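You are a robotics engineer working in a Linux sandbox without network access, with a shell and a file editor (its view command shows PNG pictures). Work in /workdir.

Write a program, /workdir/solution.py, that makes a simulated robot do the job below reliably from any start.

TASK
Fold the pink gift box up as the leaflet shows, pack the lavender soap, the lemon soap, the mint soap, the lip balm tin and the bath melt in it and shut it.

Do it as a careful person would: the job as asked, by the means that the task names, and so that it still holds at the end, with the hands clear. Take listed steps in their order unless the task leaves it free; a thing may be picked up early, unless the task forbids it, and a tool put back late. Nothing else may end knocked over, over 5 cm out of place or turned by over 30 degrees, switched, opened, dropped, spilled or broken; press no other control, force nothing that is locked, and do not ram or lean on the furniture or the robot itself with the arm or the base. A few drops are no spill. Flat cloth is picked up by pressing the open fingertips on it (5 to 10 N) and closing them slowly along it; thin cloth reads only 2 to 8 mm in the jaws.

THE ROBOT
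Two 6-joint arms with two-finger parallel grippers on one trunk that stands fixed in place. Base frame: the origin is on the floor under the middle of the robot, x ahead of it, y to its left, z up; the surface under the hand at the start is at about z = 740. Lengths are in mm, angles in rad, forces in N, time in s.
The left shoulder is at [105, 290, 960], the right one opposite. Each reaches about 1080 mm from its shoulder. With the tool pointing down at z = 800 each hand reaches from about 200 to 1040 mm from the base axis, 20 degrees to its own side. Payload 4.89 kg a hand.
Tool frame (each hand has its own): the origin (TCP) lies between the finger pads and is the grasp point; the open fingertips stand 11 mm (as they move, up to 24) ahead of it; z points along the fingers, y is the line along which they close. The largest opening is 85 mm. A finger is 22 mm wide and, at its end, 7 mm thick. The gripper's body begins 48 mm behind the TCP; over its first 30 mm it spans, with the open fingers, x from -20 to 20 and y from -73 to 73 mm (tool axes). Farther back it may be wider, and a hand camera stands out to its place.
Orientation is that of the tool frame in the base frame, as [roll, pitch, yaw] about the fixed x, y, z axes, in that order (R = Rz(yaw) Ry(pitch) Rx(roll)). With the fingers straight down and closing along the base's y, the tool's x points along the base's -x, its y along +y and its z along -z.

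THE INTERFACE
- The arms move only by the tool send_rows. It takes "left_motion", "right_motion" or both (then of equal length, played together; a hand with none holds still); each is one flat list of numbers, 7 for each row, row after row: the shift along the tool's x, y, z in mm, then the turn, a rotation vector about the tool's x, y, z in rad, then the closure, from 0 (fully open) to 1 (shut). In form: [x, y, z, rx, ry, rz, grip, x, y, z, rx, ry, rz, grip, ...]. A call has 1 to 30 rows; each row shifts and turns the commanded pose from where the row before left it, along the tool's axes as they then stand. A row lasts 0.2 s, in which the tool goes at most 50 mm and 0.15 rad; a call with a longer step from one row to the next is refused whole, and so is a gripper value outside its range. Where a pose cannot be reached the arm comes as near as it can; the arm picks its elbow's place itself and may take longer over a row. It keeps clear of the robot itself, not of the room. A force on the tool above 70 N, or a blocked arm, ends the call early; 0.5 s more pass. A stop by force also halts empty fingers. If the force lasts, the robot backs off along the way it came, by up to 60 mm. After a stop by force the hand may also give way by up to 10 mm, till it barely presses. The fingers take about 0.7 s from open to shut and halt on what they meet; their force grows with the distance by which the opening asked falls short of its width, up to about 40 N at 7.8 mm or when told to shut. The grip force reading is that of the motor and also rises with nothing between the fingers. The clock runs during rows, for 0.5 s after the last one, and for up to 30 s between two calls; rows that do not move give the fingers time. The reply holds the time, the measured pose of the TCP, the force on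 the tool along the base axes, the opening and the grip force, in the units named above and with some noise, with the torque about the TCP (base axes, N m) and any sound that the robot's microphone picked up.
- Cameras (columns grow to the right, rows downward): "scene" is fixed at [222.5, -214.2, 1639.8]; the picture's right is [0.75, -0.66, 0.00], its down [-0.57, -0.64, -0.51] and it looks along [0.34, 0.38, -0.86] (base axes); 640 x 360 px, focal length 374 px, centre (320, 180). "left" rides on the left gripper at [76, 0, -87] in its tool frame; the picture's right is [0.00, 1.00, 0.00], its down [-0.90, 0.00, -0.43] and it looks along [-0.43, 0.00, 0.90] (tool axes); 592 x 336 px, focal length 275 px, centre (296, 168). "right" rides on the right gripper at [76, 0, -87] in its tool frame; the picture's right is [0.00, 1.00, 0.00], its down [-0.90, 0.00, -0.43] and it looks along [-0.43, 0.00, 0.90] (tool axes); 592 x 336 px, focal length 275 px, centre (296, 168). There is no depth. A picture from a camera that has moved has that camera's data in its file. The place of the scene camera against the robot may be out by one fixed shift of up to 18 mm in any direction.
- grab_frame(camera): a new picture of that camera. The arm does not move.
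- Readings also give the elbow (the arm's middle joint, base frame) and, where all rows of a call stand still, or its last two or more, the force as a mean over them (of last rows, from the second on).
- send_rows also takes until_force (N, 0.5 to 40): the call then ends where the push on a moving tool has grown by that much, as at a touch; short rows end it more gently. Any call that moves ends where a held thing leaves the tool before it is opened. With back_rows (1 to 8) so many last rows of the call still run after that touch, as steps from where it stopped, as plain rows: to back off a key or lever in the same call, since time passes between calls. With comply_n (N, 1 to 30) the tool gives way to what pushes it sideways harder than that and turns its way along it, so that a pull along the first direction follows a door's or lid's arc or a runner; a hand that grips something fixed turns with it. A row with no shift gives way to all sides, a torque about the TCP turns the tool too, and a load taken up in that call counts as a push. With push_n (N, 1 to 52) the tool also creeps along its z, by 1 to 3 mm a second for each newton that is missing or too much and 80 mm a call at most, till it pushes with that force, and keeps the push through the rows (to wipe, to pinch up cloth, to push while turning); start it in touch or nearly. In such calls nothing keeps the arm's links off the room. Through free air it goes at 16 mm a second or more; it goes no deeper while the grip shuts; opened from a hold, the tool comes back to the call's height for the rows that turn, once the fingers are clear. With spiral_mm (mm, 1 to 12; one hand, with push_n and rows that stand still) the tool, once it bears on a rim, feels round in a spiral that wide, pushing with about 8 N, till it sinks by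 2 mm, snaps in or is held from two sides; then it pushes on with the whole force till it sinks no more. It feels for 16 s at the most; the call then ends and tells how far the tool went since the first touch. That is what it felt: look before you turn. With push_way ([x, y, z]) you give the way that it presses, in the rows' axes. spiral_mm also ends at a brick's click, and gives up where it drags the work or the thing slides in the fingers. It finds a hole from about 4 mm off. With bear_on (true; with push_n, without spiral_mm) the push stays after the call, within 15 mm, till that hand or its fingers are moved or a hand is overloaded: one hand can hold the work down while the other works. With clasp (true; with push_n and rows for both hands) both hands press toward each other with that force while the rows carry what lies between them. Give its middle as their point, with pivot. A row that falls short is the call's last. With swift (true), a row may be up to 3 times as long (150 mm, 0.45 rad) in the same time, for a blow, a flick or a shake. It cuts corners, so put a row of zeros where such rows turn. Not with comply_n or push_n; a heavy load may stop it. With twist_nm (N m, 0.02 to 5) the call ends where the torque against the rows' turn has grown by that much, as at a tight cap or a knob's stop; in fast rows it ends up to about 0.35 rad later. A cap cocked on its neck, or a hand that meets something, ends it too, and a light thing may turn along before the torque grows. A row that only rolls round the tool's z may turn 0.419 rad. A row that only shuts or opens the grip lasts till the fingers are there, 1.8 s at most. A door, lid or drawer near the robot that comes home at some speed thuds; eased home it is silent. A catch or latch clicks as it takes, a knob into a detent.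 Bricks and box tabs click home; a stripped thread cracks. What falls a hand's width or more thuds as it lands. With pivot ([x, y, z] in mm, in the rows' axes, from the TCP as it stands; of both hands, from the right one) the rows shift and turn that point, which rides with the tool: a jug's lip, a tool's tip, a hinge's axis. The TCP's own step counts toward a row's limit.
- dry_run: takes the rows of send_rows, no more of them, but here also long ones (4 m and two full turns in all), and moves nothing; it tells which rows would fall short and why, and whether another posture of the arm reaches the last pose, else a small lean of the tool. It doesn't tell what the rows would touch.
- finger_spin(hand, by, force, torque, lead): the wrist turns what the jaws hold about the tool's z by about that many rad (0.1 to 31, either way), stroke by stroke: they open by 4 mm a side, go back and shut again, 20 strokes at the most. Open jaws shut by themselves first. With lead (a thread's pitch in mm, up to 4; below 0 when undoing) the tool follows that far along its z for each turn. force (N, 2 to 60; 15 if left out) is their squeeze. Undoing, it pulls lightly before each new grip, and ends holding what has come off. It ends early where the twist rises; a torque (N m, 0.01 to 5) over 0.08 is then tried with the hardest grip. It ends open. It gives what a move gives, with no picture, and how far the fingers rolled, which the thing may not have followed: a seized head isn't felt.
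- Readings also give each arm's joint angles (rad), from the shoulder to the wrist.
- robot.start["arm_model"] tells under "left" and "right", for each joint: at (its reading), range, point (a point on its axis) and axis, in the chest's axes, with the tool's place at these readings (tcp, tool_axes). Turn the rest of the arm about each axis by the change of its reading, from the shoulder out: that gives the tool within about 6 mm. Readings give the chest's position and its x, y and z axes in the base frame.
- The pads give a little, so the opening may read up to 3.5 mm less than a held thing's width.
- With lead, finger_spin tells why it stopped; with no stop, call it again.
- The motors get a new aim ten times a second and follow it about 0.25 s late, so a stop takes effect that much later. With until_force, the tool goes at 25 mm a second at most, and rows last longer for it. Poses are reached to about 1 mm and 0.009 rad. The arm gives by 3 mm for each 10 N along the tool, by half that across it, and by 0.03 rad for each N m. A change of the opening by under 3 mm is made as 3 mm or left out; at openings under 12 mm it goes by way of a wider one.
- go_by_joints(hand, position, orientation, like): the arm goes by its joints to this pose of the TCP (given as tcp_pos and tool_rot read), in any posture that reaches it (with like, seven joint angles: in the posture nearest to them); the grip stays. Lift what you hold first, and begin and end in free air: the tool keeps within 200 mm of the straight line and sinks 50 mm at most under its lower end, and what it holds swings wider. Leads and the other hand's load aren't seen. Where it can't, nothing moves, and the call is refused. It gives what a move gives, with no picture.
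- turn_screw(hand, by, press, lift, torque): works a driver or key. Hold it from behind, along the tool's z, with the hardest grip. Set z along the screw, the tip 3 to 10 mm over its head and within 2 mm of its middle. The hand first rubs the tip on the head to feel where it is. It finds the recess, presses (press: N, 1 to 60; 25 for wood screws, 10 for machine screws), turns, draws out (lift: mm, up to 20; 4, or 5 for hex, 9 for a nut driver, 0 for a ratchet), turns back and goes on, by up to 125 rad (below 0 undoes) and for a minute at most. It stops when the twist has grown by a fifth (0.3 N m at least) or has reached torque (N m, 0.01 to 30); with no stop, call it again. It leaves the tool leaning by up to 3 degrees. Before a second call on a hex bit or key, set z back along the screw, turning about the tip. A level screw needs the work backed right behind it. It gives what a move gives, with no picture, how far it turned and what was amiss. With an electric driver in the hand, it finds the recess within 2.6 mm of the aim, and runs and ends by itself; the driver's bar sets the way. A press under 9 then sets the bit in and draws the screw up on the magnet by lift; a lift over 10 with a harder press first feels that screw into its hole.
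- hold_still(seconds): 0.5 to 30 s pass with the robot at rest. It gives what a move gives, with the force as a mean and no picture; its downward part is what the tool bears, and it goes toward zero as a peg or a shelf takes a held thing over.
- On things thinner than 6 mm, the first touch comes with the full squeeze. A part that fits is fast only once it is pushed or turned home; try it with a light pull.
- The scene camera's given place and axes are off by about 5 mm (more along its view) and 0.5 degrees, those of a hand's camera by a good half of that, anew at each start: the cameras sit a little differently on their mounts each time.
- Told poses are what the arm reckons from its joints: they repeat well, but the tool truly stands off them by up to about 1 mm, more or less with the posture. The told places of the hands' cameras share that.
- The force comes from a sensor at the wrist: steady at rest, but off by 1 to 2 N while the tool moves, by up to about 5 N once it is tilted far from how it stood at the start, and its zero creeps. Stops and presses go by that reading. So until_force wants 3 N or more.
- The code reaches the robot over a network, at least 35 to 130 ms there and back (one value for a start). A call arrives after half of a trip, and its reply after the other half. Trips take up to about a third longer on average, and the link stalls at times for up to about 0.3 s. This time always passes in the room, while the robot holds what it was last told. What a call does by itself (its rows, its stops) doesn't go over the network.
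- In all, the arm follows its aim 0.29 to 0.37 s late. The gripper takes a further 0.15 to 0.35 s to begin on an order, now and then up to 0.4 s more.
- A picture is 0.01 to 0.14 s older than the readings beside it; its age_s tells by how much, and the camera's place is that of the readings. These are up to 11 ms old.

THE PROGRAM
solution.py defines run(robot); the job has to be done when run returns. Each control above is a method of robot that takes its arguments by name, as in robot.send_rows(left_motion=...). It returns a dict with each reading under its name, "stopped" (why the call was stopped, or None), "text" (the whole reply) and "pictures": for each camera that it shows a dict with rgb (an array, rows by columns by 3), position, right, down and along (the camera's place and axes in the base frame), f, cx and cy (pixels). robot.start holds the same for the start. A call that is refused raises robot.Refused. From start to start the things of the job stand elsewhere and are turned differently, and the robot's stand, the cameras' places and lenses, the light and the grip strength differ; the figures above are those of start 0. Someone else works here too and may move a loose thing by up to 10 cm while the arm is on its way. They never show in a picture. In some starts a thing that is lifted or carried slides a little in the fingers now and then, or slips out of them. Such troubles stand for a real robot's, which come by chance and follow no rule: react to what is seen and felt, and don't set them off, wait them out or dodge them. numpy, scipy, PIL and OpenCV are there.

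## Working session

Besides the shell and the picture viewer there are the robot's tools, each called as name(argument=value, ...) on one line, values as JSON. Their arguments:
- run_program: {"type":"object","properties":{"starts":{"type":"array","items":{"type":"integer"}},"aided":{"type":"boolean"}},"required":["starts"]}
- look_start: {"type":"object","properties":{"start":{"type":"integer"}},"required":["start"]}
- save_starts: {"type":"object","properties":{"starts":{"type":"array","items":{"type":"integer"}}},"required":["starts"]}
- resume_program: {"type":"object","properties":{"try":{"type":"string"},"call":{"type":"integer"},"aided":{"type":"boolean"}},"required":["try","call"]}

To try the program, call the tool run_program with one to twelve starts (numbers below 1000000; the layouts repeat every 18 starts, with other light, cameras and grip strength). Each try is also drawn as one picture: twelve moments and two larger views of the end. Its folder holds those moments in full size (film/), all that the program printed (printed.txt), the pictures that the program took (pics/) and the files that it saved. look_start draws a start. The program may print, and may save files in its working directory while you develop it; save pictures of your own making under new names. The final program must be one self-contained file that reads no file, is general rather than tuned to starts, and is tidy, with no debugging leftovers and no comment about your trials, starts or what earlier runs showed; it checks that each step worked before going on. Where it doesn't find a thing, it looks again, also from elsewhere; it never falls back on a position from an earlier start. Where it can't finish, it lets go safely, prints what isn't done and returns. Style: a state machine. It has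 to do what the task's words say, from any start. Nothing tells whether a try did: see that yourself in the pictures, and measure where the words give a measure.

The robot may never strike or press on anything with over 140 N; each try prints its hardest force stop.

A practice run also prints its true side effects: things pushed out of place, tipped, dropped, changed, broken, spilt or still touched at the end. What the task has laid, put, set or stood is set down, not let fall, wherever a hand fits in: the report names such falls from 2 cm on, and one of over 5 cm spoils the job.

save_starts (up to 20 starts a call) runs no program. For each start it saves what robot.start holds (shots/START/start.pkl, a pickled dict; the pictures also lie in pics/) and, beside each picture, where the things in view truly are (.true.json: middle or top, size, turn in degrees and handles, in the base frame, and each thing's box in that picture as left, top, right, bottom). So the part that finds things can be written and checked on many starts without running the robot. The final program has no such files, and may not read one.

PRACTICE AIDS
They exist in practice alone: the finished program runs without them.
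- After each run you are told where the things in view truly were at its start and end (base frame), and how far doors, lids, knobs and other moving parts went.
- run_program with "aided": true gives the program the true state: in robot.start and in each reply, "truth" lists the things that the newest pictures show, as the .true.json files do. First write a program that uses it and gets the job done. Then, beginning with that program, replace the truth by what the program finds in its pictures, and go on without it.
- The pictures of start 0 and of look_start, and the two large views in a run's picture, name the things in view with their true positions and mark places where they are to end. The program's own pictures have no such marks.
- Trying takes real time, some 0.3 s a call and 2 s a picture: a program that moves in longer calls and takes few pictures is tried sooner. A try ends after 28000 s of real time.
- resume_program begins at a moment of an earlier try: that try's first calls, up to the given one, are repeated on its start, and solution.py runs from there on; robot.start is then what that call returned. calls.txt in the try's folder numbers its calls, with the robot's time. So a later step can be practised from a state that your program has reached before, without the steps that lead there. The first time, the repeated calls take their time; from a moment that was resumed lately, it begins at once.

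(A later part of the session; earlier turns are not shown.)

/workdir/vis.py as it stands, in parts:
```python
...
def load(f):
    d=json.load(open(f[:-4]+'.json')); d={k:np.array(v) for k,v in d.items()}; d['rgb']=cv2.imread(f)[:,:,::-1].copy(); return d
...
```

run_program(starts=[4], aided=true)

```text
start 4: the program ran to its end; ended at 91 s after 37 calls; force stops 0; side effects: gift box is still touched; gift box left side is still touched; picture: runs/015_start4/film.png
truly, at the start (base frame, mm): pink gift box middle [446.0, 214.0, 741.0], turned -78.0 degrees; lavender soap middle [334.0, -142.0, 753.0], turned -69.0 degrees; pink gift box inside top [448.0, 215.0, 743.0], turned -78.0 degrees; lemon soap middle [363.0, -219.0, 753.0], turned -69.0 degrees; mint soap middle [394.0, -120.0, 753.0], turned -69.0 degrees; lip balm tin middle [425.0, -197.0, 753.0], turned -69.0 degrees; bath melt middle [468.0, -134.0, 753.0], turned -69.0 degrees; pink gift box back wall middle [545.0, 236.0, 741.0], turned to -0.0 degrees (shut 90.0, open 0.0); pink gift box right back ear middle [569.0, 123.0, 741.0], turned to 0.0 degrees (shut 90.0, open 0.0); pink gift box left back ear middle [520.0, 348.0, 741.0], turned to 0.0 degrees (shut 90.0, open 0.0); pink gift box lid middle [638.0, 256.0, 741.0], turned to 0.0 degrees (shut 90.0, open 0.0); pink gift box right side middle [471.0, 101.0, 741.0], turned to 0.0 degrees (shut 90.0, open 0.0); pink gift box left side middle [422.0, 327.0, 741.0], turned to 0.0 degrees (shut 90.0, open 0.0); pink gift box right lid wing middle [663.0, 154.0, 741.0], turned to 0.0 degrees (shut 90.0, open 0.0); pink gift box front wall middle [348.0, 193.0, 741.0], turned to -0.0 degrees (shut 90.0, open 0.0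); pink gift box left lid wing middle [619.0, 360.0, 741.0], turned to 0.0 degrees (shut 90.0, open 0.0)
truly, at the end (base frame, mm): pink gift box middle [470.0, 250.0, 741.0], turned -79.0 degrees; lavender soap middle [334.0, -142.0, 753.0], turned -69.0 degrees; pink gift box inside top [472.0, 250.0, 743.0], turned -79.0 degrees; lemon soap middle [363.0, -219.0, 753.0], turned -69.0 degrees; mint soap middle [394.0, -120.0, 753.0], turned -69.0 degrees; lip balm tin middle [425.0, -197.0, 753.0], turned -69.0 degrees; bath melt middle [468.0, -134.0, 753.0], turned -69.0 degrees; pink gift box left side middle [454.0, 331.0, 764.0], turned to 112.4 degrees (shut 90.0, open 0.0); pink gift box right side middle [492.0, 136.0, 742.0], turned to 0.0 degrees (shut 90.0, open 0.0); pink gift box left front ear middle [353.0, 313.0, 765.0], turned to -5.3 degrees (shut 90.0, open 0.0); pink gift box left back ear middle [552.0, 352.0, 765.0], turned to -5.3 degrees (shut 90.0, open 0.0); pink gift box back wall middle [569.0, 269.0, 741.0], turned to 0.0 degrees (shut 90.0, open 0.0); pink gift box front wall middle [371.0, 230.0, 742.0], turned to 0.0 degrees (shut 90.0, open 0.0); pink gift box right back ear middle [591.0, 156.0, 742.0], turned to 0.0 degrees (shut 90.0, open 0.0); pink gift box right front ear middle [392.0, 117.0, 742.0], turned to 0.0 degrees (shut 90.0, open 0.0); pink gift box wall top middle [344.0, 225.0, 742.0], turned to -0.0 degrees (shut 90.0, open 0.0)
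truly, parts that move: pink gift box back wall turns from 90 (shut) to 0 (open) degrees: -0 at the start, -0 to -0 on the way, 0 at the end; pink gift box right back ear turns from 90 (shut) to 0 (open) degrees: 0 at the start, 0 to 0 on the way, 0 at the end; pink gift box left back ear turns from 90 (shut) to 0 (open) degrees: 0 at the start, -17.9 to 0 on the way, -5.3 at the end; pink gift box lid turns from 90 (shut) to 0 (open) degrees: 0 at the start, 0 to 0 on the way, -0 at the end; pink gift box right side turns from 90 (shut) to 0 (open) degrees: 0 at the start, 0 to 0 on the way, 0 at the end; pink gift box left side turns from 90 (shut) to 0 (open) degrees: 0 at the start, 0 to 142.9 on the way, 112.4 at the end; pink gift box right lid wing turns from 90 (shut) to 0 (open) degrees: 0 at the start, 0 to 0 on the way, 0 at the end; pink gift box front wall turns from 90 (shut) to 0 (open) degrees: -0 at the start, -0 to 0.1 on the way, 0 at the end
.3 -0.2) e(0.1 0.3 4.8) L(0.0 -0.4 2.5) R(6.4 -7.7 45.5) w0  B468,251,741/-79/0 TOUCH
 l 33 (-139.3 0.3 0.8) e(-4.6 0.3 -0.0) L(-1.2 -0.7 0.3) R(6.0 -7.7 45.5) w0  B468,251,741/-79/0 TOUCH
edge -0.41678810277407763 z -0.17794779983194076
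 l 35 (-137.6 0.1 -0.1) e(-7.7 0.0 0.7) L(-26.1 -0.1 1.3) R(9.7 -4.6 44.7) w0  B469,250,741/-79/0
10 l 36 (-136.4 0.2 5.6) e(-7.1 0.1 -0.3) L(-26.1 1.1 1.0) R(11.4 -4.4 45.0) w0 ls=7 B469,249,741/-79/0
20 l 38 (-134.7 0.3 12.9) e(-7.1 0.2 0.6) L(-25.5 1.1 2.4) R(11.9 -4.2 44.9) w0 ls=16 B469,249,741/-79/0
30 l 40 (-131.9 0.3 20.7) e(-7.2 0.2 2.3) L(-25.0 0.7 6.5) R(12.2 -3.9 44.9) w0 ls=26 B469,249,741/-79/0
40 l 42 (-128.3 0.4 27.4) e(-7.4 0.3 3.5) L(-23.5 -0.1 10.4) R(12.4 -3.7 44.8) w0 ls=35 B469,248,741/-79/0
50 l 44 (-123.0 0.6 33.7) e(-6.9 0.5 5.1) L(-22.0 -1.7 15.2) R(12.4 -3.4 44.5) w0 ls=45 B470,248,741/-79/0
rel l 47 (-142.2 -0.2 23.3) e(-0.2 -0.3 0.0) L(0.7 -0.0 -0.3) R(12.0 -3.9 44.6) w0 ls=20 B470,248,741/-79/0
 l 50 (-132.4 -0.9 15.0) e(-0.3 -0.8 0.0) L(-3.4 0.3 -0.1) R(11.6 -3.5 44.5) w0 ls=21 B470,248,741/-79/0
A75 l 53 (-103.9 -0.7 37.9) e(-1.5 -0.6 0.3) L(-6.2 0.8 -0.1) R(11.6 -3.2 44.5) w0 ls=70 B470,249,741/-79/0
rel l 55 (-121.9 -0.6 24.2) e(-0.7 -0.5 -0.4) L(-1.4 0.8 0.3) R(11.1 -3.1 44.5) w0 ls=40 B470,249,741/-79/0
A90 l 58 (-94.1 -0.2 39.7) e(-1.5 -0.1 0.4) L(-5.2 0.1 2.0) R(10.8 -2.7 44.3) w0 ls=85 B470,249,741/-79/0
rel l 61 (-114.5 -0.8 31.4) e(-0.4 -0.7 -0.2) L(-1.1 0.5 0.6) R(10.7 -2.6 44.2) w0 ls=52 B470,249,741/-79/0
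A113 l 64 (-78.2 -0.1 37.4) e(-0.6 -0.0 0.5) L(-4.5 0.5 2.0) R(10.3 -2.1 44.4) w0 ls=109 B470,249,741/-79/0
rel l 67 (-100.9 -0.4 38.0) e(-0.4 -0.3 -0.2) L(-1.6 0.4 -0.1) R(9.9 -2.2 44.1) w0 ls=75 B470,249,741/-79/0
 l 74 (-101.0 -0.4 38.1) e(-0.5 -0.3 -0.1) L(-2.4 0.4 0.3) R(9.2 -1.7 44.0) w0 ls=75 B470,249,741/-79/0
A125 l 77 (-71.4 -0.1 33.9) e(-1.0 -0.1 0.5) L(-3.3 -0.3 3.2) R(9.0 -1.4 44.1) w0 ls=121 B470,249,741/-79/0
rel l 79 (-92.8 -0.5 39.8) e(-0.2 -0.6 0.4) L(-2.1 1.1 -0.3) R(8.6 -1.3 44.0) w0 ls=87 B470,250,741/-79/0
A135 l 82 (-65.8 -0.3 29.8) e(-0.5 -0.3 0.5) L(-3.0 0.6 4.1) R(8.3 -1.1 43.8) w0 ls=132 B470,250,741/-79/0
rel l 85 (-86.6 -0.4 38.8) e(-0.7 -0.4 -0.3) L(-2.2 0.9 0.7) R(8.2 -1.1 43.9) w0 ls=97 B470,250,741/-79/0
A150 l 88 (-60.8 -0.3 24.7) e(-1.9 -0.4 2.9) L(-7.2 -2.8 10.3) R(8.0 -0.5 43.6) w0 ls=143 lfe=-18 lbe=-18 B470,250,741/-79/0
rel l 91 (-77.1 -0.2 36.2) e(-0.7 -0.2 -0.2) L(-2.1 0.4 1.1) R(8.1 -0.7 43.7) w0 ls=112 lfe=-5 lbe=-5 B470,250,741/-79/0
```

```bash
cd /workdir && ls && cat lib1.py && cat vis.py && cat mont.py && ls runs && head -c 3000 runs/015_start4/printed.txt
```

```text
lib0.py
lib1.py
mont.py
pics
runs
shots
solution.py
start0
v
vis.py
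import numpy as np, cv2, pickle
from scipy.spatial.transform import Rotation as Rot
np.set_printoptions(precision=1,suppress=True,linewidth=200)
rad=np.radians
def unit(v):
    v=np.asarray(v,float); return v/np.linalg.norm(v)
def Rz(a): return Rot.from_euler('z',a).as_matrix()
def frame_zx(z,x):
    z=unit(z); x=np.asarray(x,float); x=unit(x-z*(x@z)); return np.c_[x,np.cross(z,x),z]
def truth(r):
    return {t['name'].replace('pink gift box ',''):t for t in r.get('truth',[])}
CT=Rot.from_matrix(np.c_[[0,1,0],[-.9039,0,-.4277],[-.4277,0,.9039]]).as_matrix()
def look(cam,along,right):
    along=unit(along); right=np.asarray(right,float); right=unit(right-along*(right@along)); down=np.cross(along,right)
    R=np.c_[right,down,along]@CT.T
    return np.asarray(cam)-R@np.array([76,0,-87.]),R
class H:
    """waypoints: (point, R, grip) in the box frame; the point is `off` in tool axes"""
    def __init__(s,robot):
        s.r=robot; s.last=robot.start
        s.g={h:(1. if s.last[h+'_width']<3 else max(0,1-s.last[h+'_width']/85)) for h in('left','right')}
        s.cmd={h:s.meas(h) for h in s.g}
        s.o=np.zeros(3); s.B=np.eye(3)
    def setbox(s,c=None,yaw=None):
        if c is None:
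            t=truth(s.last)['pink gift box']; c=t['centre']; yaw=t['yaw']
        s.o=np.array([c[0],c[1],740.]); s.B=Rz(rad(yaw)); print('box',c,yaw)
    def meas(s,h):
        return np.array(s.last[h+'_tcp_pos'],float),Rot.from_euler('xyz',s.last[h+'_tool_rot']).as_matrix()
    def pt(s,h,off=(0,0,24)):
        p,R=s.meas(h); return s.B.T@(p+R@off-s.o)
    def rows(s,h,wps,off,step,rstep):
        p,R=s.cmd[h]; g=s.g[h]; out=[]; off=np.asarray(off,float)
        for w in wps:
            R1=R if len(w)<2 or w[1] is None else s.B@w[1]; g1=g if len(w)<3 or w[2] is None else w[2]
            q=p+R@off; q1=q if w[0] is None else s.o+s.B@np.asarray(w[0],float)
            rv=Rot.from_matrix(R.T@R1).as_rotvec()
            n=max(1,int(np.ceil(max(np.linalg.norm(q1-q)/step,np.linalg.norm(rv)/rstep))))
            dR=Rot.from_rotvec(rv/n).as_matrix()
            for i in range(n):
                Rn=R@dR; pn=q+(q1-q)*(i+1)/n-Rn@off
                out.append(list(R.T@(pn-p))+list(rv/n)+[g1]); R=Rn; p=pn
            g=g1
        return out,p,R,g
    def go(s,h,wps,off=(0,0,24),step=40,rstep=.14,tag='',free=False,**kw):
        rows,p,R,g=s.rows(h,wps,off,step,rstep)
        for i in range(0,len(rows),30):
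            s.last=s.r.send_rows(**{h+'_motion':[float(x) for r in rows[i:i+30] for x in r]},**kw)
            if s.last['stopped']: break
        s.g[h]=g
        if s.last['stopped'] or 'push_n' in kw:
            m=s.meas(h); s.cmd[h]=(m[0],R if np.allclose(R,s.cmd[h][1],atol=1e-6) else m[1])
        else: s.cmd[h]=(s.meas(h)[0] if free else p,R)
        s.log(h,p,R,off,tag)
        if s.last['stopped'] and 'changed by as much' not in s.last['stopped']: raise RuntimeError(s.last['stopped'])
        return s.last
    def log(s,h,p,R,off,tag):
        m=s.meas(h)
        extra=[l for l in s.last['text'].split('\n') if not l.startswith(('time_s','left_','right_','chest','truth','left joints','right joints'))]
        extra=['TOUCH' if 'changed by as much' in e else e[:150] if e.startswith('stopped in') else e for e in extra]
        f=lambda v:'('+' '.join('%.1f'%x for x in v)+')'
        print(tag,h[0],'%.0f'%s.last['time_s'],f(s.pt(h,off)),'e'+f(s.B.T@(m[0]-p)),'L'+f(s.B.T@s.last['left_ft_force']),'R'+f(s.B.T@s.last['right_ft_force']),'w%.0f'%s.last[h+'_width'],s.ang(),*extra)
    def ang(s):
        T=truth(s.last); b=T.get('pink gift box')
        o=' '.join(''.join(w[0] for w in k.split())+('d' if k=='lid' else '')+'=%.0f'%v['now'] for k,v in T.items() if 'now' in v and abs(v['now'])>.5)
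        return o+(' B%d,%d,%d/%d/%d'%(*b['centre'],b['yaw'],b['tilt']) if b else '')
    def pic(s,c):
        r=s.r.grab_frame(camera=c); s.last={**s.last,**{k:v for k,v in r.items()}}; print('pic',c,s.ang()); return r
def lean(du,dv,deg,cam=None):
    """fingers down, the hand leaning toward (du,dv); camera side toward cam"""
    d=unit([du,dv,0]); z=-d*np.sin(rad(deg))+np.array([0,0,-np.cos(rad(deg))])
    return frame_zx(z,d if cam is None else [cam[0],cam[1],0])

def hold(h,hand,u,v,R,n=15):
    off=np.array([11,0,24.])
    h.go(hand,[((u,v,120),R,1),((u,v,12),)],off=off,free=True)
    h.go(hand,[((u,v,-5),)],until_force=4,step=2,off=off)
    h.go(hand,[(None,)]*4,off=off,push_n=n,bear_on=True,push_way=[float(x) for x in R.T@[0,0,-1]])
def quiet(h):
    log=h.log; h.log=lambda *a:None; return log
def pry(h,hand,hinge,out,r,N=27,top=50,ramp=0):
    """friction lift of a flat panel; hinge (u,v), out unit (u,v)"""
    o=np.array((-11,0,24)); e=np.array([*out,0.]); c=np.array([*hinge,0.]); Z=np.array([0,0,1.])
    R=lean(*out,0)
    h.go(hand,[(c+e*(r+8)+Z*100,R,1),(c+e*(r+8)+Z*6,)],off=o,free=True)
    h.go(hand,[(c+e*(r+8)-Z*5,)],off=o,until_force=4,step=2)
    z=h.pt(hand,o)[2]
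    h.go(hand,[(c+e*(r+8)+Z*(z+1),),(c+e*(r-5)+Z*(z+1),)],off=o,until_force=4,step=2)
    q=h.pt(hand,o); print('edge',(q-c)@e-r,'z',z)
    c=c+e*((q-c)@e-r)+Z*(z-.3); i=N/3
    arc=lambda a,i:c+(r-i)*(e*np.cos(rad(a))+Z*np.sin(rad(a)))+Z*i/6*np.sin(rad(a))*0
    h.go(hand,[(arc(0,0),),(arc(0,i/2),),(arc(0,i),),(None,)],off=o)
    for a0 in range(0,top,10):
        h.go(hand,[(arc(a,i),) for a in range(a0+2,a0+11,2)]+[(None,)],off=o,tag=a0+10)
    h.go(hand,[(arc(a,i),) for a in range(top,top-25,-4)]+[(arc(top-25,-8),)]*2,off=o,tag='rel')
    return c+Z*1.8
import json,cv2,numpy as np
def load(f):
    d=json.load(open(f[:-4]+'.json')); d={k:np.array(v) for k,v in d.items()}; d['rgb']=cv2.imread(f)[:,:,::-1].copy(); return d
def proj(c,P):
    D=P-c['position']; z=D@c['along']
    return np.stack([c['cx']+c['f']*(D@c['right'])/z,c['cy']+c['f']*(D@c['down'])/z],-1)
def rect(c,o,eu,ev,ur,vr,s):
    u=np.arange(ur[0],ur[1],1/s); v=np.arange(vr[1],vr[0],-1/s)
    P=o+u[None,:,None]*eu+v[:,None,None]*ev
    q=(proj(c,P)-.5).astype(np.float32)
    return cv2.remap(c['rgb'],q[...,0],q[...,1],cv2.INTER_CUBIC)
def grid(im,ur,vr,s,st=10):
    im=im.copy(); o=im.copy()
    for u in range(int(np.ceil(ur[0]/st))*st,int(ur[1]),st):
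        x=int((u-ur[0])*s); cv2.line(o,(x,0),(x,9999),(0,0,255) if u%50 else (0,255,0),1)
    for v in range(int(np.ceil(vr[0]/st))*st,int(vr[1]),st):
        y=int((vr[1]-v)*s); cv2.line(o,(0,y),(9999,y),(0,0,255) if v%50 else (0,255,0),1)
    im=cv2.addWeighted(im,.75,o,.25,0)
    for u in range(int(np.ceil(ur[0]/st))*st,int(ur[1]),st):
        if u%20==0: cv2.putText(im,str(u),(int((u-ur[0])*s)-10,12),0,.4,(255,255,0),1)
    for v in range(int(np.ceil(vr[0]/st))*st,int(vr[1]),st):
        if v%20==0: cv2.putText(im,str(v),(0,int((vr[1]-v)*s)+4),0,.4,(255,255,0),1)
    return im
def save(f,im): cv2.imwrite(f,im[:,:,::-1])
import sys, cv2, numpy as np
def mont(files, out, cols=3, scale=1.0):
    ims=[cv2.imread(f) for f in files]
    h=max(i.shape[0] for i in ims); w=max(i.shape[1] for i in ims)
    rows=(len(ims)+cols-1)//cols
    M=np.zeros((rows*h,cols*w,3),np.uint8)
    for k,i in enumerate(ims):
        M[k//cols*h:k//cols*h+i.shape[0],k%cols*w:k%cols*w+i.shape[1]]=i
        cv2.putText(M,files[k][-28:],(k%cols*w+2,k//cols*h+12),0,0.4,(0,255,255),1)
    if scale!=1: M=cv2.resize(M,None,fx=scale,fy=scale,interpolation=cv2.INTER_CUBIC if scale>1 else cv2.INTER_AREA)
    cv2.imwrite(out,M)
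if __name__=='__main__':
    mont(sys.argv[4:],sys.argv[1],int(sys.argv[2]),float(sys.argv[3]))
002_start3
003_start3
004_start4
005_start4
006_start4
007_start4
008_start4
009_start4
010_start4
011_start4
012_start4
013_start4
014_start4
015_start4
box [446.0, 214.0, 741.0] -78.0
 r 1 (449.3 -0.6 249.6) e(-0.7 -0.6 -0.4) L(0.1 -0.1 -0.1) R(0.1 0.7 0.3) w85  B446,214,741/-78/0
 l 4 (-0.1 29.9 10.2) e(-0.1 -0.1 0.2) L(0.3 0.1 0.4) R(0.7 0.6 0.0) w85  B446,214,741/-78/0
 l 6 (-0.0 30.1 2.6) e(-0.0 0.1 7.6) L(0.5 0.6 1.0) R(0.6 0.6 0.0) w85  B446,214,741/-78/0 TOUCH
 l 7 (-0.1 30.0 2.4) e(-0.1 -0.0 2.8) L(-0.8 -1.3 8.5) R(0.7 0.7 -0.1) w86  B446,214,741/-78/0
 l 9 (0.1 59.5 2.4) e(0.1 -0.5 2.8) L(0.1 -3.4 8.1) R(0.5 0.6 0.0) w86  B468,221,741/-82/0
 l 12 (0.3 60.2 2.4) e(0.2 0.2 2.8) L(1.1 0.7 7.9) R(0.6 0.6 -0.1) w86  B466,224,741/-83/0
 l 14 (-58.9 59.7 2.0) e(1.0 -0.3 2.4) L(2.6 -1.0 8.2) R(0.6 0.4 0.0) w86  B468,250,741/-79/0
 l 16 (-60.4 59.4 150.2) e(-0.5 -0.5 0.2) L(-0.4 -0.0 -0.6) R(0.1 0.3 -0.1) w85  B468,251,742/-79/0
pic scene  B468,251,742/-79/0
box [468.0, 251.0, 742.0] -79.0
 l 19 (-150.1 -0.4 149.5) e(-0.1 -0.4 -0.5) L(0.6 -0.1 0.0) R(0.5 0.5 0.0) w0  B468,251,742/-79/0
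 l 29 (-147.8 -0.1 5.7) e(-0.1 -0.1 -0.3) L(0.0 0.1 0.7) R(6.3 -8.4 46.0) w0  B468,251,741/-79/0
 l 31 (-147.5 0.3 -0.2) e(0.1 0.3 4.8) L(0.0 -0.4 2.5) R(6.4 -7.7 45.5) w0  B468,251,741/-79/0 TOUCH
 l 33 (-139.3 0.3 0.8) e(-4.6 0.3 -0.0) L(-1.2 -0.7 0.3) R(6.0 -7.7 45.5) w0  B468,251,741/-79/0 TOUCH
edge -0.41678810277407763 z -0.17794779983194076
 l 35 (-137.6 0.1 -0.1) e(-7.7 0.0 0.7) L(-26.1 -0.1 1.3) R(9.7 -4.6 44.7) w0  B469,250,741/-79/0
10 l 36 (-136.4 0.2 5.6) e(-7.1 0.1 -0.3) L(-26.1 1.1 1.0) R(11.4 -4.4 45.0) w0 ls=7 B469,249,741/-79/0
20 l 38 (-134.7 0.3 12.9) e(-7.1 0.2 0.6) L(-25.5 1.1 2.4) R(11.9 -4.2 44.9) w0 ls=16 B469,249,741/-79/0
30 l 40 (-131.9 0.3 20.7) e(-7.2 0.2 2.3) L(-25.0 0.7 6.5) R(12.2 -3.9 44.9) w0 ls=26 B469,249,741/-79/0
40 l 42 (-128.3 0.4 27.4) e(-7.4 0.3 3.5) L(-23.5 -0.1 10.4) R(12.4 -3.7 44.8) w0 ls=35 B469,248,741/-79/0
50 l 44 (-123.0 0.6 33.7) e(-6.9 0.5 5.1) L(-22.0 -1.7 15.2) R(12.4 -3.4 44.5) w0 ls=45 B470,248,741/-79/0
rel l 47 (-142.2 -0.2 23.3) e(-0.2 -0.3 0.0) L(0.7 -0.0 -0.3) R(12.0 -3.9 44.6) w0 ls=20 B470,248,741/-79/0
 l 50 (-132.4 -0.9 15.0) e(-0.3 -0.8 0.0) L(-3.4 0.3 -0.1) R(11.6 -3.5 44.5) w0 ls=21 B470,248,741/-79/0
A75 l 53 (-103.9 -0.7 37.9) e(-1.5 -0.6 0.3) L(-6.2 0.8 -0.1) R(11.6 -3.2 44.5) w0 ls=70 B470,249,741/-79/0
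rel l 55 (-121.9 -0.6 24.2) e(-0.7 -0.5 -0.4) L(-1.4 0.8 0.3) R(11.1 -3.1 44.5) w0 ls=40 B470,249,741/-79/0
A90 l 58 (-94.1 -0.2 39.7) e(-1.5 -0.1 0.4) L(-5.2 0.1 2.0) R(10.8 -2.7 44.3) w0 ls=85 B470,249,741/-79/0
rel l 61 (-114.5 -0.8 31.4) e(-0.4 -0.7 -0.2) L(-1.1 0.5 0.6) R(10.7 -2.6 44.2) w0 ls=52 B470,249,741/-79/0
A113 l 64 (-78.2 -0.1 37.4) e(-0.6 -0.0 0.5) L(-4.5 0.5 2.0) R(10.3 -2.1 44.4) w0 ls=109 B470,249,741/-79/0
rel l 67 (-100.9 -0.4 38.0) e(-0.4 -0.3 -0.2) L(-1.6 0.4 -0.1) R(9.9 -2.2 44.1) w0 ls=75 B470,249,741/-79/0
 l 74 (-101.0 -0.4 38.1) e(-0.5 -0.3 -0.1) L(-2.4 0.4 0.3) R(9.2 -1.7 44.0) w0 ls=75 B470,249,741/-79/0
A125 l 77 (-71.4 -0.1 33.9) e(-1.0 -0.1 0.5) L(-3.3 -0.3 3.2) R(9.0 -1.4 44.1) w0 ls=121 B470,249,741/-79/0
re
```

```bash
cd /workdir && diff <(cat lib1.py) solution.py | head -120; ls v | head -50; ls shots/4 shots/4/pics
```

```text
96a97,119
> def run(robot):
>     h=H(robot); h.setbox()
>     o=(0,0,11); R=lean(0,-1,0)
>     h.go('right',[((450,0,250),)])
>     h.go('left',[((0,30,100),R,0),((0,30,10),)],off=o,free=True)
>     h.go('left',[((0,30,-5),)],off=o,until_force=4,step=2)
>     z=h.pt('left',o)[2]
>     h.go('left',[((0,30,z-3),)]*2,off=o)
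>     h.go('left',[((0,60,z-3),Rz(rad(-12))@R),(None,)],off=o,step=10)
>     h.go('left',[((0,60,z-3),Rz(rad(-52))@R),(None,)],off=o,step=10,rstep=.08)
>     h.go('left',[((-60,60,z-3),Rz(rad(-12))@R),(None,)],off=o,step=10,rstep=.08)
>     h.go('left',[((-60,60,150),)],off=o)
>     h.pic('scene'); h.setbox()
>     h.go('left',[((-150,0,150),lean(-1,0,0),1)])
>     log=quiet(h); hold(h,'right',50,0,lean(1,0,30),45); h.log=log
>     c=pry(h,'left',(-91.5,0),(-1,0),48.2,30)
>     o=(-11,0,24)
>     arc=lambda a,r:c+[-r*np.cos(rad(a))-1.5*np.sin(rad(a)),0,r*np.sin(rad(a))-1.5*np.cos(rad(a))]
>     h.go('left',[((-152,0,30),lean(-1,0,35)),((-148,0,15),),((-132,0,15),)],off=o,step=10)
>     for A in (75,90,113,125,135,150):
>         h.go('left',[(arc(a,38),) for a in range(max(A-35,40),A+1,5)]+[(arc(A,38),)]*3,off=o,tag='A%d'%A)
>         h.go('left',[(arc(a,38),) for a in range(A,A-36,-5)]+[(None,)]*2,off=o,tag='rel')
>         if A==113: h.go('left',[(None,)]*30,off=o)
a.png
b.png
c.png
shots/4:
pics
start.pkl

shots/4/pics:
000_left.json
000_left.png
000_left.true.json
000_right.json
000_right.png
000_right.true.json
000_scene.json
000_scene.png
000_scene.true.json
```

View /workdir/start0/pics/000_scene.png

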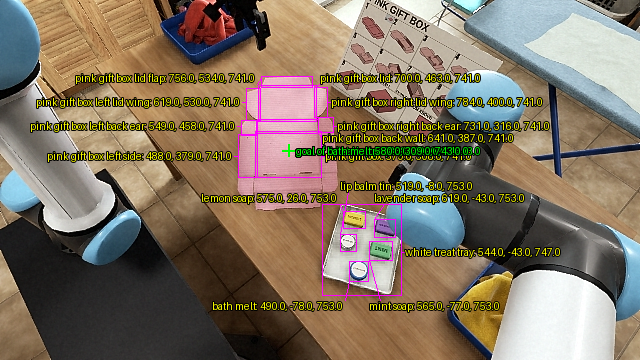

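```bash
cd /workdir && tail -c 1800 runs/015_start4/printed.txt; ls runs/015_start4 runs/015_start4/*; cat shots/4/pics/000_scene.true.json | head -c 6000; python3 -c "
import pickle
s=pickle.load(open('shots/4/start.pkl','rb'))
print(s.keys()); print(s['arm_model']); print(s['text'])"
```

```text
-0.1 10.4) R(12.4 -3.7 44.8) w0 ls=35 B469,248,741/-79/0
50 l 44 (-123.0 0.6 33.7) e(-6.9 0.5 5.1) L(-22.0 -1.7 15.2) R(12.4 -3.4 44.5) w0 ls=45 B470,248,741/-79/0
rel l 47 (-142.2 -0.2 23.3) e(-0.2 -0.3 0.0) L(0.7 -0.0 -0.3) R(12.0 -3.9 44.6) w0 ls=20 B470,248,741/-79/0
 l 50 (-132.4 -0.9 15.0) e(-0.3 -0.8 0.0) L(-3.4 0.3 -0.1) R(11.6 -3.5 44.5) w0 ls=21 B470,248,741/-79/0
A75 l 53 (-103.9 -0.7 37.9) e(-1.5 -0.6 0.3) L(-6.2 0.8 -0.1) R(11.6 -3.2 44.5) w0 ls=70 B470,249,741/-79/0
rel l 55 (-121.9 -0.6 24.2) e(-0.7 -0.5 -0.4) L(-1.4 0.8 0.3) R(11.1 -3.1 44.5) w0 ls=40 B470,249,741/-79/0
A90 l 58 (-94.1 -0.2 39.7) e(-1.5 -0.1 0.4) L(-5.2 0.1 2.0) R(10.8 -2.7 44.3) w0 ls=85 B470,249,741/-79/0
rel l 61 (-114.5 -0.8 31.4) e(-0.4 -0.7 -0.2) L(-1.1 0.5 0.6) R(10.7 -2.6 44.2) w0 ls=52 B470,249,741/-79/0
A113 l 64 (-78.2 -0.1 37.4) e(-0.6 -0.0 0.5) L(-4.5 0.5 2.0) R(10.3 -2.1 44.4) w0 ls=109 B470,249,741/-79/0
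rel l 67 (-100.9 -0.4 38.0) e(-0.4 -0.3 -0.2) L(-1.6 0.4 -0.1) R(9.9 -2.2 44.1) w0 ls=75 B470,249,741/-79/0
 l 74 (-101.0 -0.4 38.1) e(-0.5 -0.3 -0.1) L(-2.4 0.4 0.3) R(9.2 -1.7 44.0) w0 ls=75 B470,249,741/-79/0
A125 l 77 (-71.4 -0.1 33.9) e(-1.0 -0.1 0.5) L(-3.3 -0.3 3.2) R(9.0 -1.4 44.1) w0 ls=121 B470,249,741/-79/0
rel l 79 (-92.8 -0.5 39.8) e(-0.2 -0.6 0.4) L(-2.1 1.1 -0.3) R(8.6 -1.3 44.0) w0 ls=87 B470,250,741/-79/0
A135 l 82 (-65.8 -0.3 29.8) e(-0.5 -0.3 0.5) L(-3.0 0.6 4.1) R(8.3 -1.1 43.8) w0 ls=132 B470,250,741/-79/0
rel l 85 (-86.6 -0.4 38.8) e(-0.7 -0.4 -0.3) L(-2.2 0.9 0.7) R(8.2 -1.1 43.9) w0 ls=97 B470,250,741/-79/0
A150 l 88 (-60.8 -0.3 24.7) e(-1.9 -0.4 2.9) L(-7.2 -2.8 10.3) R(8.0 -0.5 43.6) w0 ls=143 lfe=-18 lbe=-18 B470,250,741/-79/0
rel l 91 (-77.1 -0.2 36.2) e(-0.7 -0.2 -0.2) L(-2.1 0.4 1.1) R(8.1 -0.7 43.7) w0 ls=112 lfe=-5 lbe=-5 B470,250,741/-79/0
runs/015_start4/calls.txt
runs/015_start4/film.png
runs/015_start4/printed.txt
runs/015_start4/solution.py

runs/015_start4:
calls.txt
film
film.png
pics
printed.txt
solution.py

runs/015_start4/film:
00_0s.png
01_6s.png
02_16s.png
03_23s.png
04_35s.png
05_40s.png
06_53s.png
07_58s.png
08_74s.png
09_79s.png
10_91s.png
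11_91s.png

runs/015_start4/pics:
000_left.json
000_left.png
000_right.json
000_right.png
000_scene.json
000_scene.png
011_scene.json
011_scene.png
{"time_s": 0.0, "things": [{"name": "pink gift box", "centre": [446.0, 214.0, 741.0], "size": [183.0, 153.0, 3.0], "yaw": -78.0, "tilt": 0, "foot_top_z": [740.0, 743.0], "box": [243, 193, 349, 287]}, {"name": "lavender soap", "centre": [334.0, -142.0, 753.0], "size": [52.0, 34.0, 18.0], "yaw": -69.0, "tilt": 0, "foot_top_z": [744.0, 762.0], "box": [407, 119, 424, 139]}, {"name": "pink gift box inside", "top": [448.0, 215.0, 743.0], "size": [156.0, 116.0], "yaw": -78.0}, {"name": "lemon soap", "centre": [363.0, -219.0, 753.0], "size": [52.0, 34.0, 18.0], "yaw": -69.0, "tilt": 0, "foot_top_z": [744.0, 762.0], "box": [404, 97, 421, 115]}, {"name": "mint soap", "centre": [394.0, -120.0, 753.0], "size": [52.0, 34.0, 18.0], "yaw": -69.0, "tilt": 0, "foot_top_z": [744.0, 762.0], "box": [378, 118, 394, 138]}, {"name": "lip balm tin", "centre": [425.0, -197.0, 753.0], "size": [40.0, 40.0, 18.0], "yaw": -69.0, "tilt": 0, "foot_top_z": [744.0, 762.0], "box": [374, 97, 392, 113]}, {"name": "bath melt", "centre": [468.0, -134.0, 753.0], "size": [44.0, 44.0, 18.0], "yaw": -69.0, "tilt": 0, "foot_top_z": [744.0, 762.0], "box": [346, 107, 366, 125]}, {"name": "pink gift box back wall", "centre": [545.0, 236.0, 741.0], "moves": "turns", "axis": [0.21, -0.98, 0.0], "pivot": [521.0, 231.0, 741.0], "now": -0.0, "shut_open": [90.0, 0.0], "box": [216, 189, 271, 272]}, {"name": "pink gift box right back ear", "centre": [569.0, 123.0, 741.0], "handles": [[588.0, 131.0, 741.0]], "moves": "turns", "axis": [0.21, -0.98, 0.0], "pivot": [542.0, 116.0, 741.0], "now": 0.0, "shut_open": [90.0, 0.0], "box": [246, 174, 279, 192]}, {"name": "pink gift box left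 back ear", "centre": [520.0, 348.0, 741.0], "handles": [[542.0, 343.0, 741.0]], "moves": "turns", "axis": [0.21, -0.98, 0.0], "pivot": [493.0, 343.0, 741.0], "now": 0.0, "shut_open": [90.0, 0.0], "box": [207, 268, 244, 295]}, {"name": "pink gift box lid", "centre": [638.0, 256.0, 741.0], "moves": "turns", "axis": [0.21, -0.98, 0.0], "pivot": [568.0, 241.0, 741.0], "now": 0.0, "shut_open": [90.0, 0.0], "box": [139, 181, 247, 265]}, {"name": "pink gift box right side", "centre": [471.0, 101.0, 741.0], "moves": "turns", "axis": [-0.98, -0.21, 0.0], "pivot": [466.0, 125.0, 741.0], "now": 0.0, "shut_open": [90.0, 0.0], "box": [273, 176, 352, 204]}, {"name": "pink gift box left side", "centre": [422.0, 327.0, 741.0], "moves": "turns", "axis": [0.98, 0.21, 0.0], "pivot": [427.0, 304.0, 741.0], "now": 0.0, "shut_open": [90.0, 0.0], "box": [236, 272, 331, 312]}, {"name": "pink gift box right lid wing", "centre": [663.0, 154.0, 741.0], "handles": [[677.0, 143.0, 741.0]], "moves": "turns", "axis": [-0.98, -0.21, 0.0], "pivot": [657.0, 171.0, 741.0], "now": 0.0, "shut_open": [90.0, 0.0], "box": [182, 169, 244, 191]}, {"name": "pink gift box front wall", "centre": [348.0, 193.0, 741.0], "moves": "turns", "axis": [-0.21, 0.98, 0.0], "pivot": [371.0, 198.0, 741.0], "now": -0.0, "shut_open": [90.0, 0.0], "box": [332, 204, 375, 293]}, {"name": "pink gift box left lid wing", "centre": [619.0, 360.0, 741.0], "handles": [[627.0, 375.0, 741.0]], "moves": "turns", "axis": [0.98, 0.21, 0.0], "pivot": [620.0, 341.0, 741.0], "now": 0.0, "shut_open": [90.0, 0.0], "box": [141, 252, 213, 280]}]}dict_keys(['stopped', 'text', 'time_s', 'left_tcp_pos', 'left_tool_rot', 'left_ft_force', 'left_wrist_torque', 'left_width', 'left_finger_force', 'left_joint angles', 'left_elbow', 'right_tcp_pos', 'right_tool_rot',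 'right_ft_force', 'right_wrist_torque', 'right_width', 'right_finger_force', 'right_joint angles', 'right_elbow', 'chest position', 'chest axes', 'pictures', 'arm_model'])
{'left': {'at': [0.1384, -0.01571, 0.0, 1.78024, 1.7647, 1.5708, 0.13753], 'range': [[-2.96706, 2.96706], [-1.65806, 1.95477], [0.0, 0.0], [0.03491, 2.86234], [-1.15192, 4.76475], [-2.96706, 2.96706], [-3.05433, 3.05433]], 'point': [[60.0, 420.0, 0.0], [41.0, 283.3, 0.0], [41.0, 283.3, 0.0], [52.4, 414.0, 424.9], [433.4, 360.9, 349.5], [415.9, 235.1, 349.5], [515.0, 221.3, 249.5]], 'axis': [[0.0, 0.0, -1.0], [0.1379, 0.9904, 0.0], [0.0, 0.0, 0.0], [0.1379, 0.9904, 0.0], [-0.1379, -0.9904, 0.0], [0.9904, -0.1379, 0.0001], [-0.0001, 0.0, 1.0]], 'slides': [False, False, False, False, False, False, False], 'tcp': [515.0, 221.3, 107.4], 'tool_axes': [[-1.0, 0.0008, -0.0001], [0.0008, 1.0, 0.0], [0.0001, 0.0, -1.0]]}, 'right': {'at': [0.074, 0.2152, 0.0, 1.61024, 1.82614, 1.57097, 0.07435], 'range': [[-2.96706, 2.96706], [-1.65806, 1.95477], [0.0, 0.0], [0.03491, 2.86234], [-1.15192, 4.76475], [-2.96706, 2.96706], [-3.05433, 3.05433]], 'point': [[60.0, -420.0, 0.0], [49.8, -282.4, 0.0], [49.8, -282.4, 0.0], [150.0, -406.3, 415.2], [528.3, -378.2, 316.5], [518.9, -251.6, 316.5], [618.7, -244.2, 216.5]], 'axis': [[0.0, 0.0, 1.0], [-0.074, 0.9973, 0.0], [0.0, 0.0, 0.0], [-0.074, 0.9973, 0.0], [0.074, -0.9973, 0.0], [-0.9973, -0.074, -0.0007], [0.0007, 0.0, -1.0]], 'slides': [False, False, False, False, False, False, False], 'tcp': [618.8, -244.2, 74.5], 'tool_axes': [[-1.0, 0.0003, -0.0007], [0.0003, 1.0, 0.0], [0.0007, 0.0, -1.0]]}}
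time_s: 0.0
left_tcp_pos: [515.1, 221.2, 1067.3]
left_tool_rot: [3.141, 0.0, 3.14]
left_ft_force: [0.0, 0.0, 0.0]
left_wrist_torque: [0.0, 0.0, 0.0]
left_width: 85.2
left_finger_force: 0.1
left_joint angles: [0.138, -0.016, 0.0, 1.78, 1.765, 1.571, 0.138]
left_elbow: [53.0, 414.0, 1384.9]
right_tcp_pos: [618.8, -244.4, 1034.4]
right_tool_rot: [-3.142, 0.0, 3.141]
right_ft_force: [0.0, 0.0, 0.0]
right_wrist_torque: [0.0, 0.0, 0.0]
right_width: 85.2
right_finger_force: 0.0
right_joint angles: [0.073, 0.215, 0.0, 1.611, 1.826, 1.571, 0.075]
right_elbow: [150.1, -406.2, 1375.0]
chest position: [-0.1, -0.0, 960.1]
chest axes: [[1.0, -0.0004, 0.0], [0.0004, 1.0, 0.0], [0.0, 0.0, 1.0]]
```

```bash
cd /workdir && ls pics runs/002_start3/pics runs/003_start3/pics; cat runs/015_start4/calls.txt | head -20
```

```text
pics:

runs/002_start3/pics:
000_left.json
000_left.png
000_right.json
000_right.png
000_scene.json
000_scene.png
003_left.json
003_left.png
005_left.json
005_left.png
008_left.json
008_left.png
010_left.json
010_left.png
012_left.json
012_left.png
014_left.json
014_left.png
017_left.json
017_left.png

runs/003_start3/pics:
000_left.json
000_left.png
000_right.json
000_right.png
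000_scene.json
000_scene.png
002_left.json
002_left.png
004_left.json
004_left.png
007_left.json
007_left.png
009_left.json
009_left.png
011_left.json
011_left.png
014_left.json
014_left.png
016_left.json
016_left.png
018_left.json
018_left.png
024_right.json
024_right.png
027_right.json
027_right.png
029_right.json
029_right.png
031_right.json
031_right.png
034_right.json
034_right.png
035_scene.json
035_scene.png
036_left.json
036_left.png
1 1.3 s send_rows
2 3.9 s send_rows
3 5.9 s send_rows
4 7.0 s send_rows
5 8.8 s send_rows
6 11.6 s send_rows
7 14.3 s send_rows
8 15.8 s send_rows
9 16.0 s grab_frame
10 18.8 s send_rows
11 22.8 s send_rows
12 24.8 s send_rows
13 26.4 s send_rows
14 29.0 s send_rows
15 30.8 s send_rows
16 33.0 s send_rows
17 34.6 s send_rows
18 36.5 s send_rows
19 38.5 s send_rows
20 40.5 s send_rows
```

```bash
cd /workdir && python3 mont.py v/a.png 3 1 runs/002_start3/pics/0{03,05,08,10,12,14,17}_left.png runs/003_start3/pics/00{2,4}_left.png
```

```text
(no output)
```

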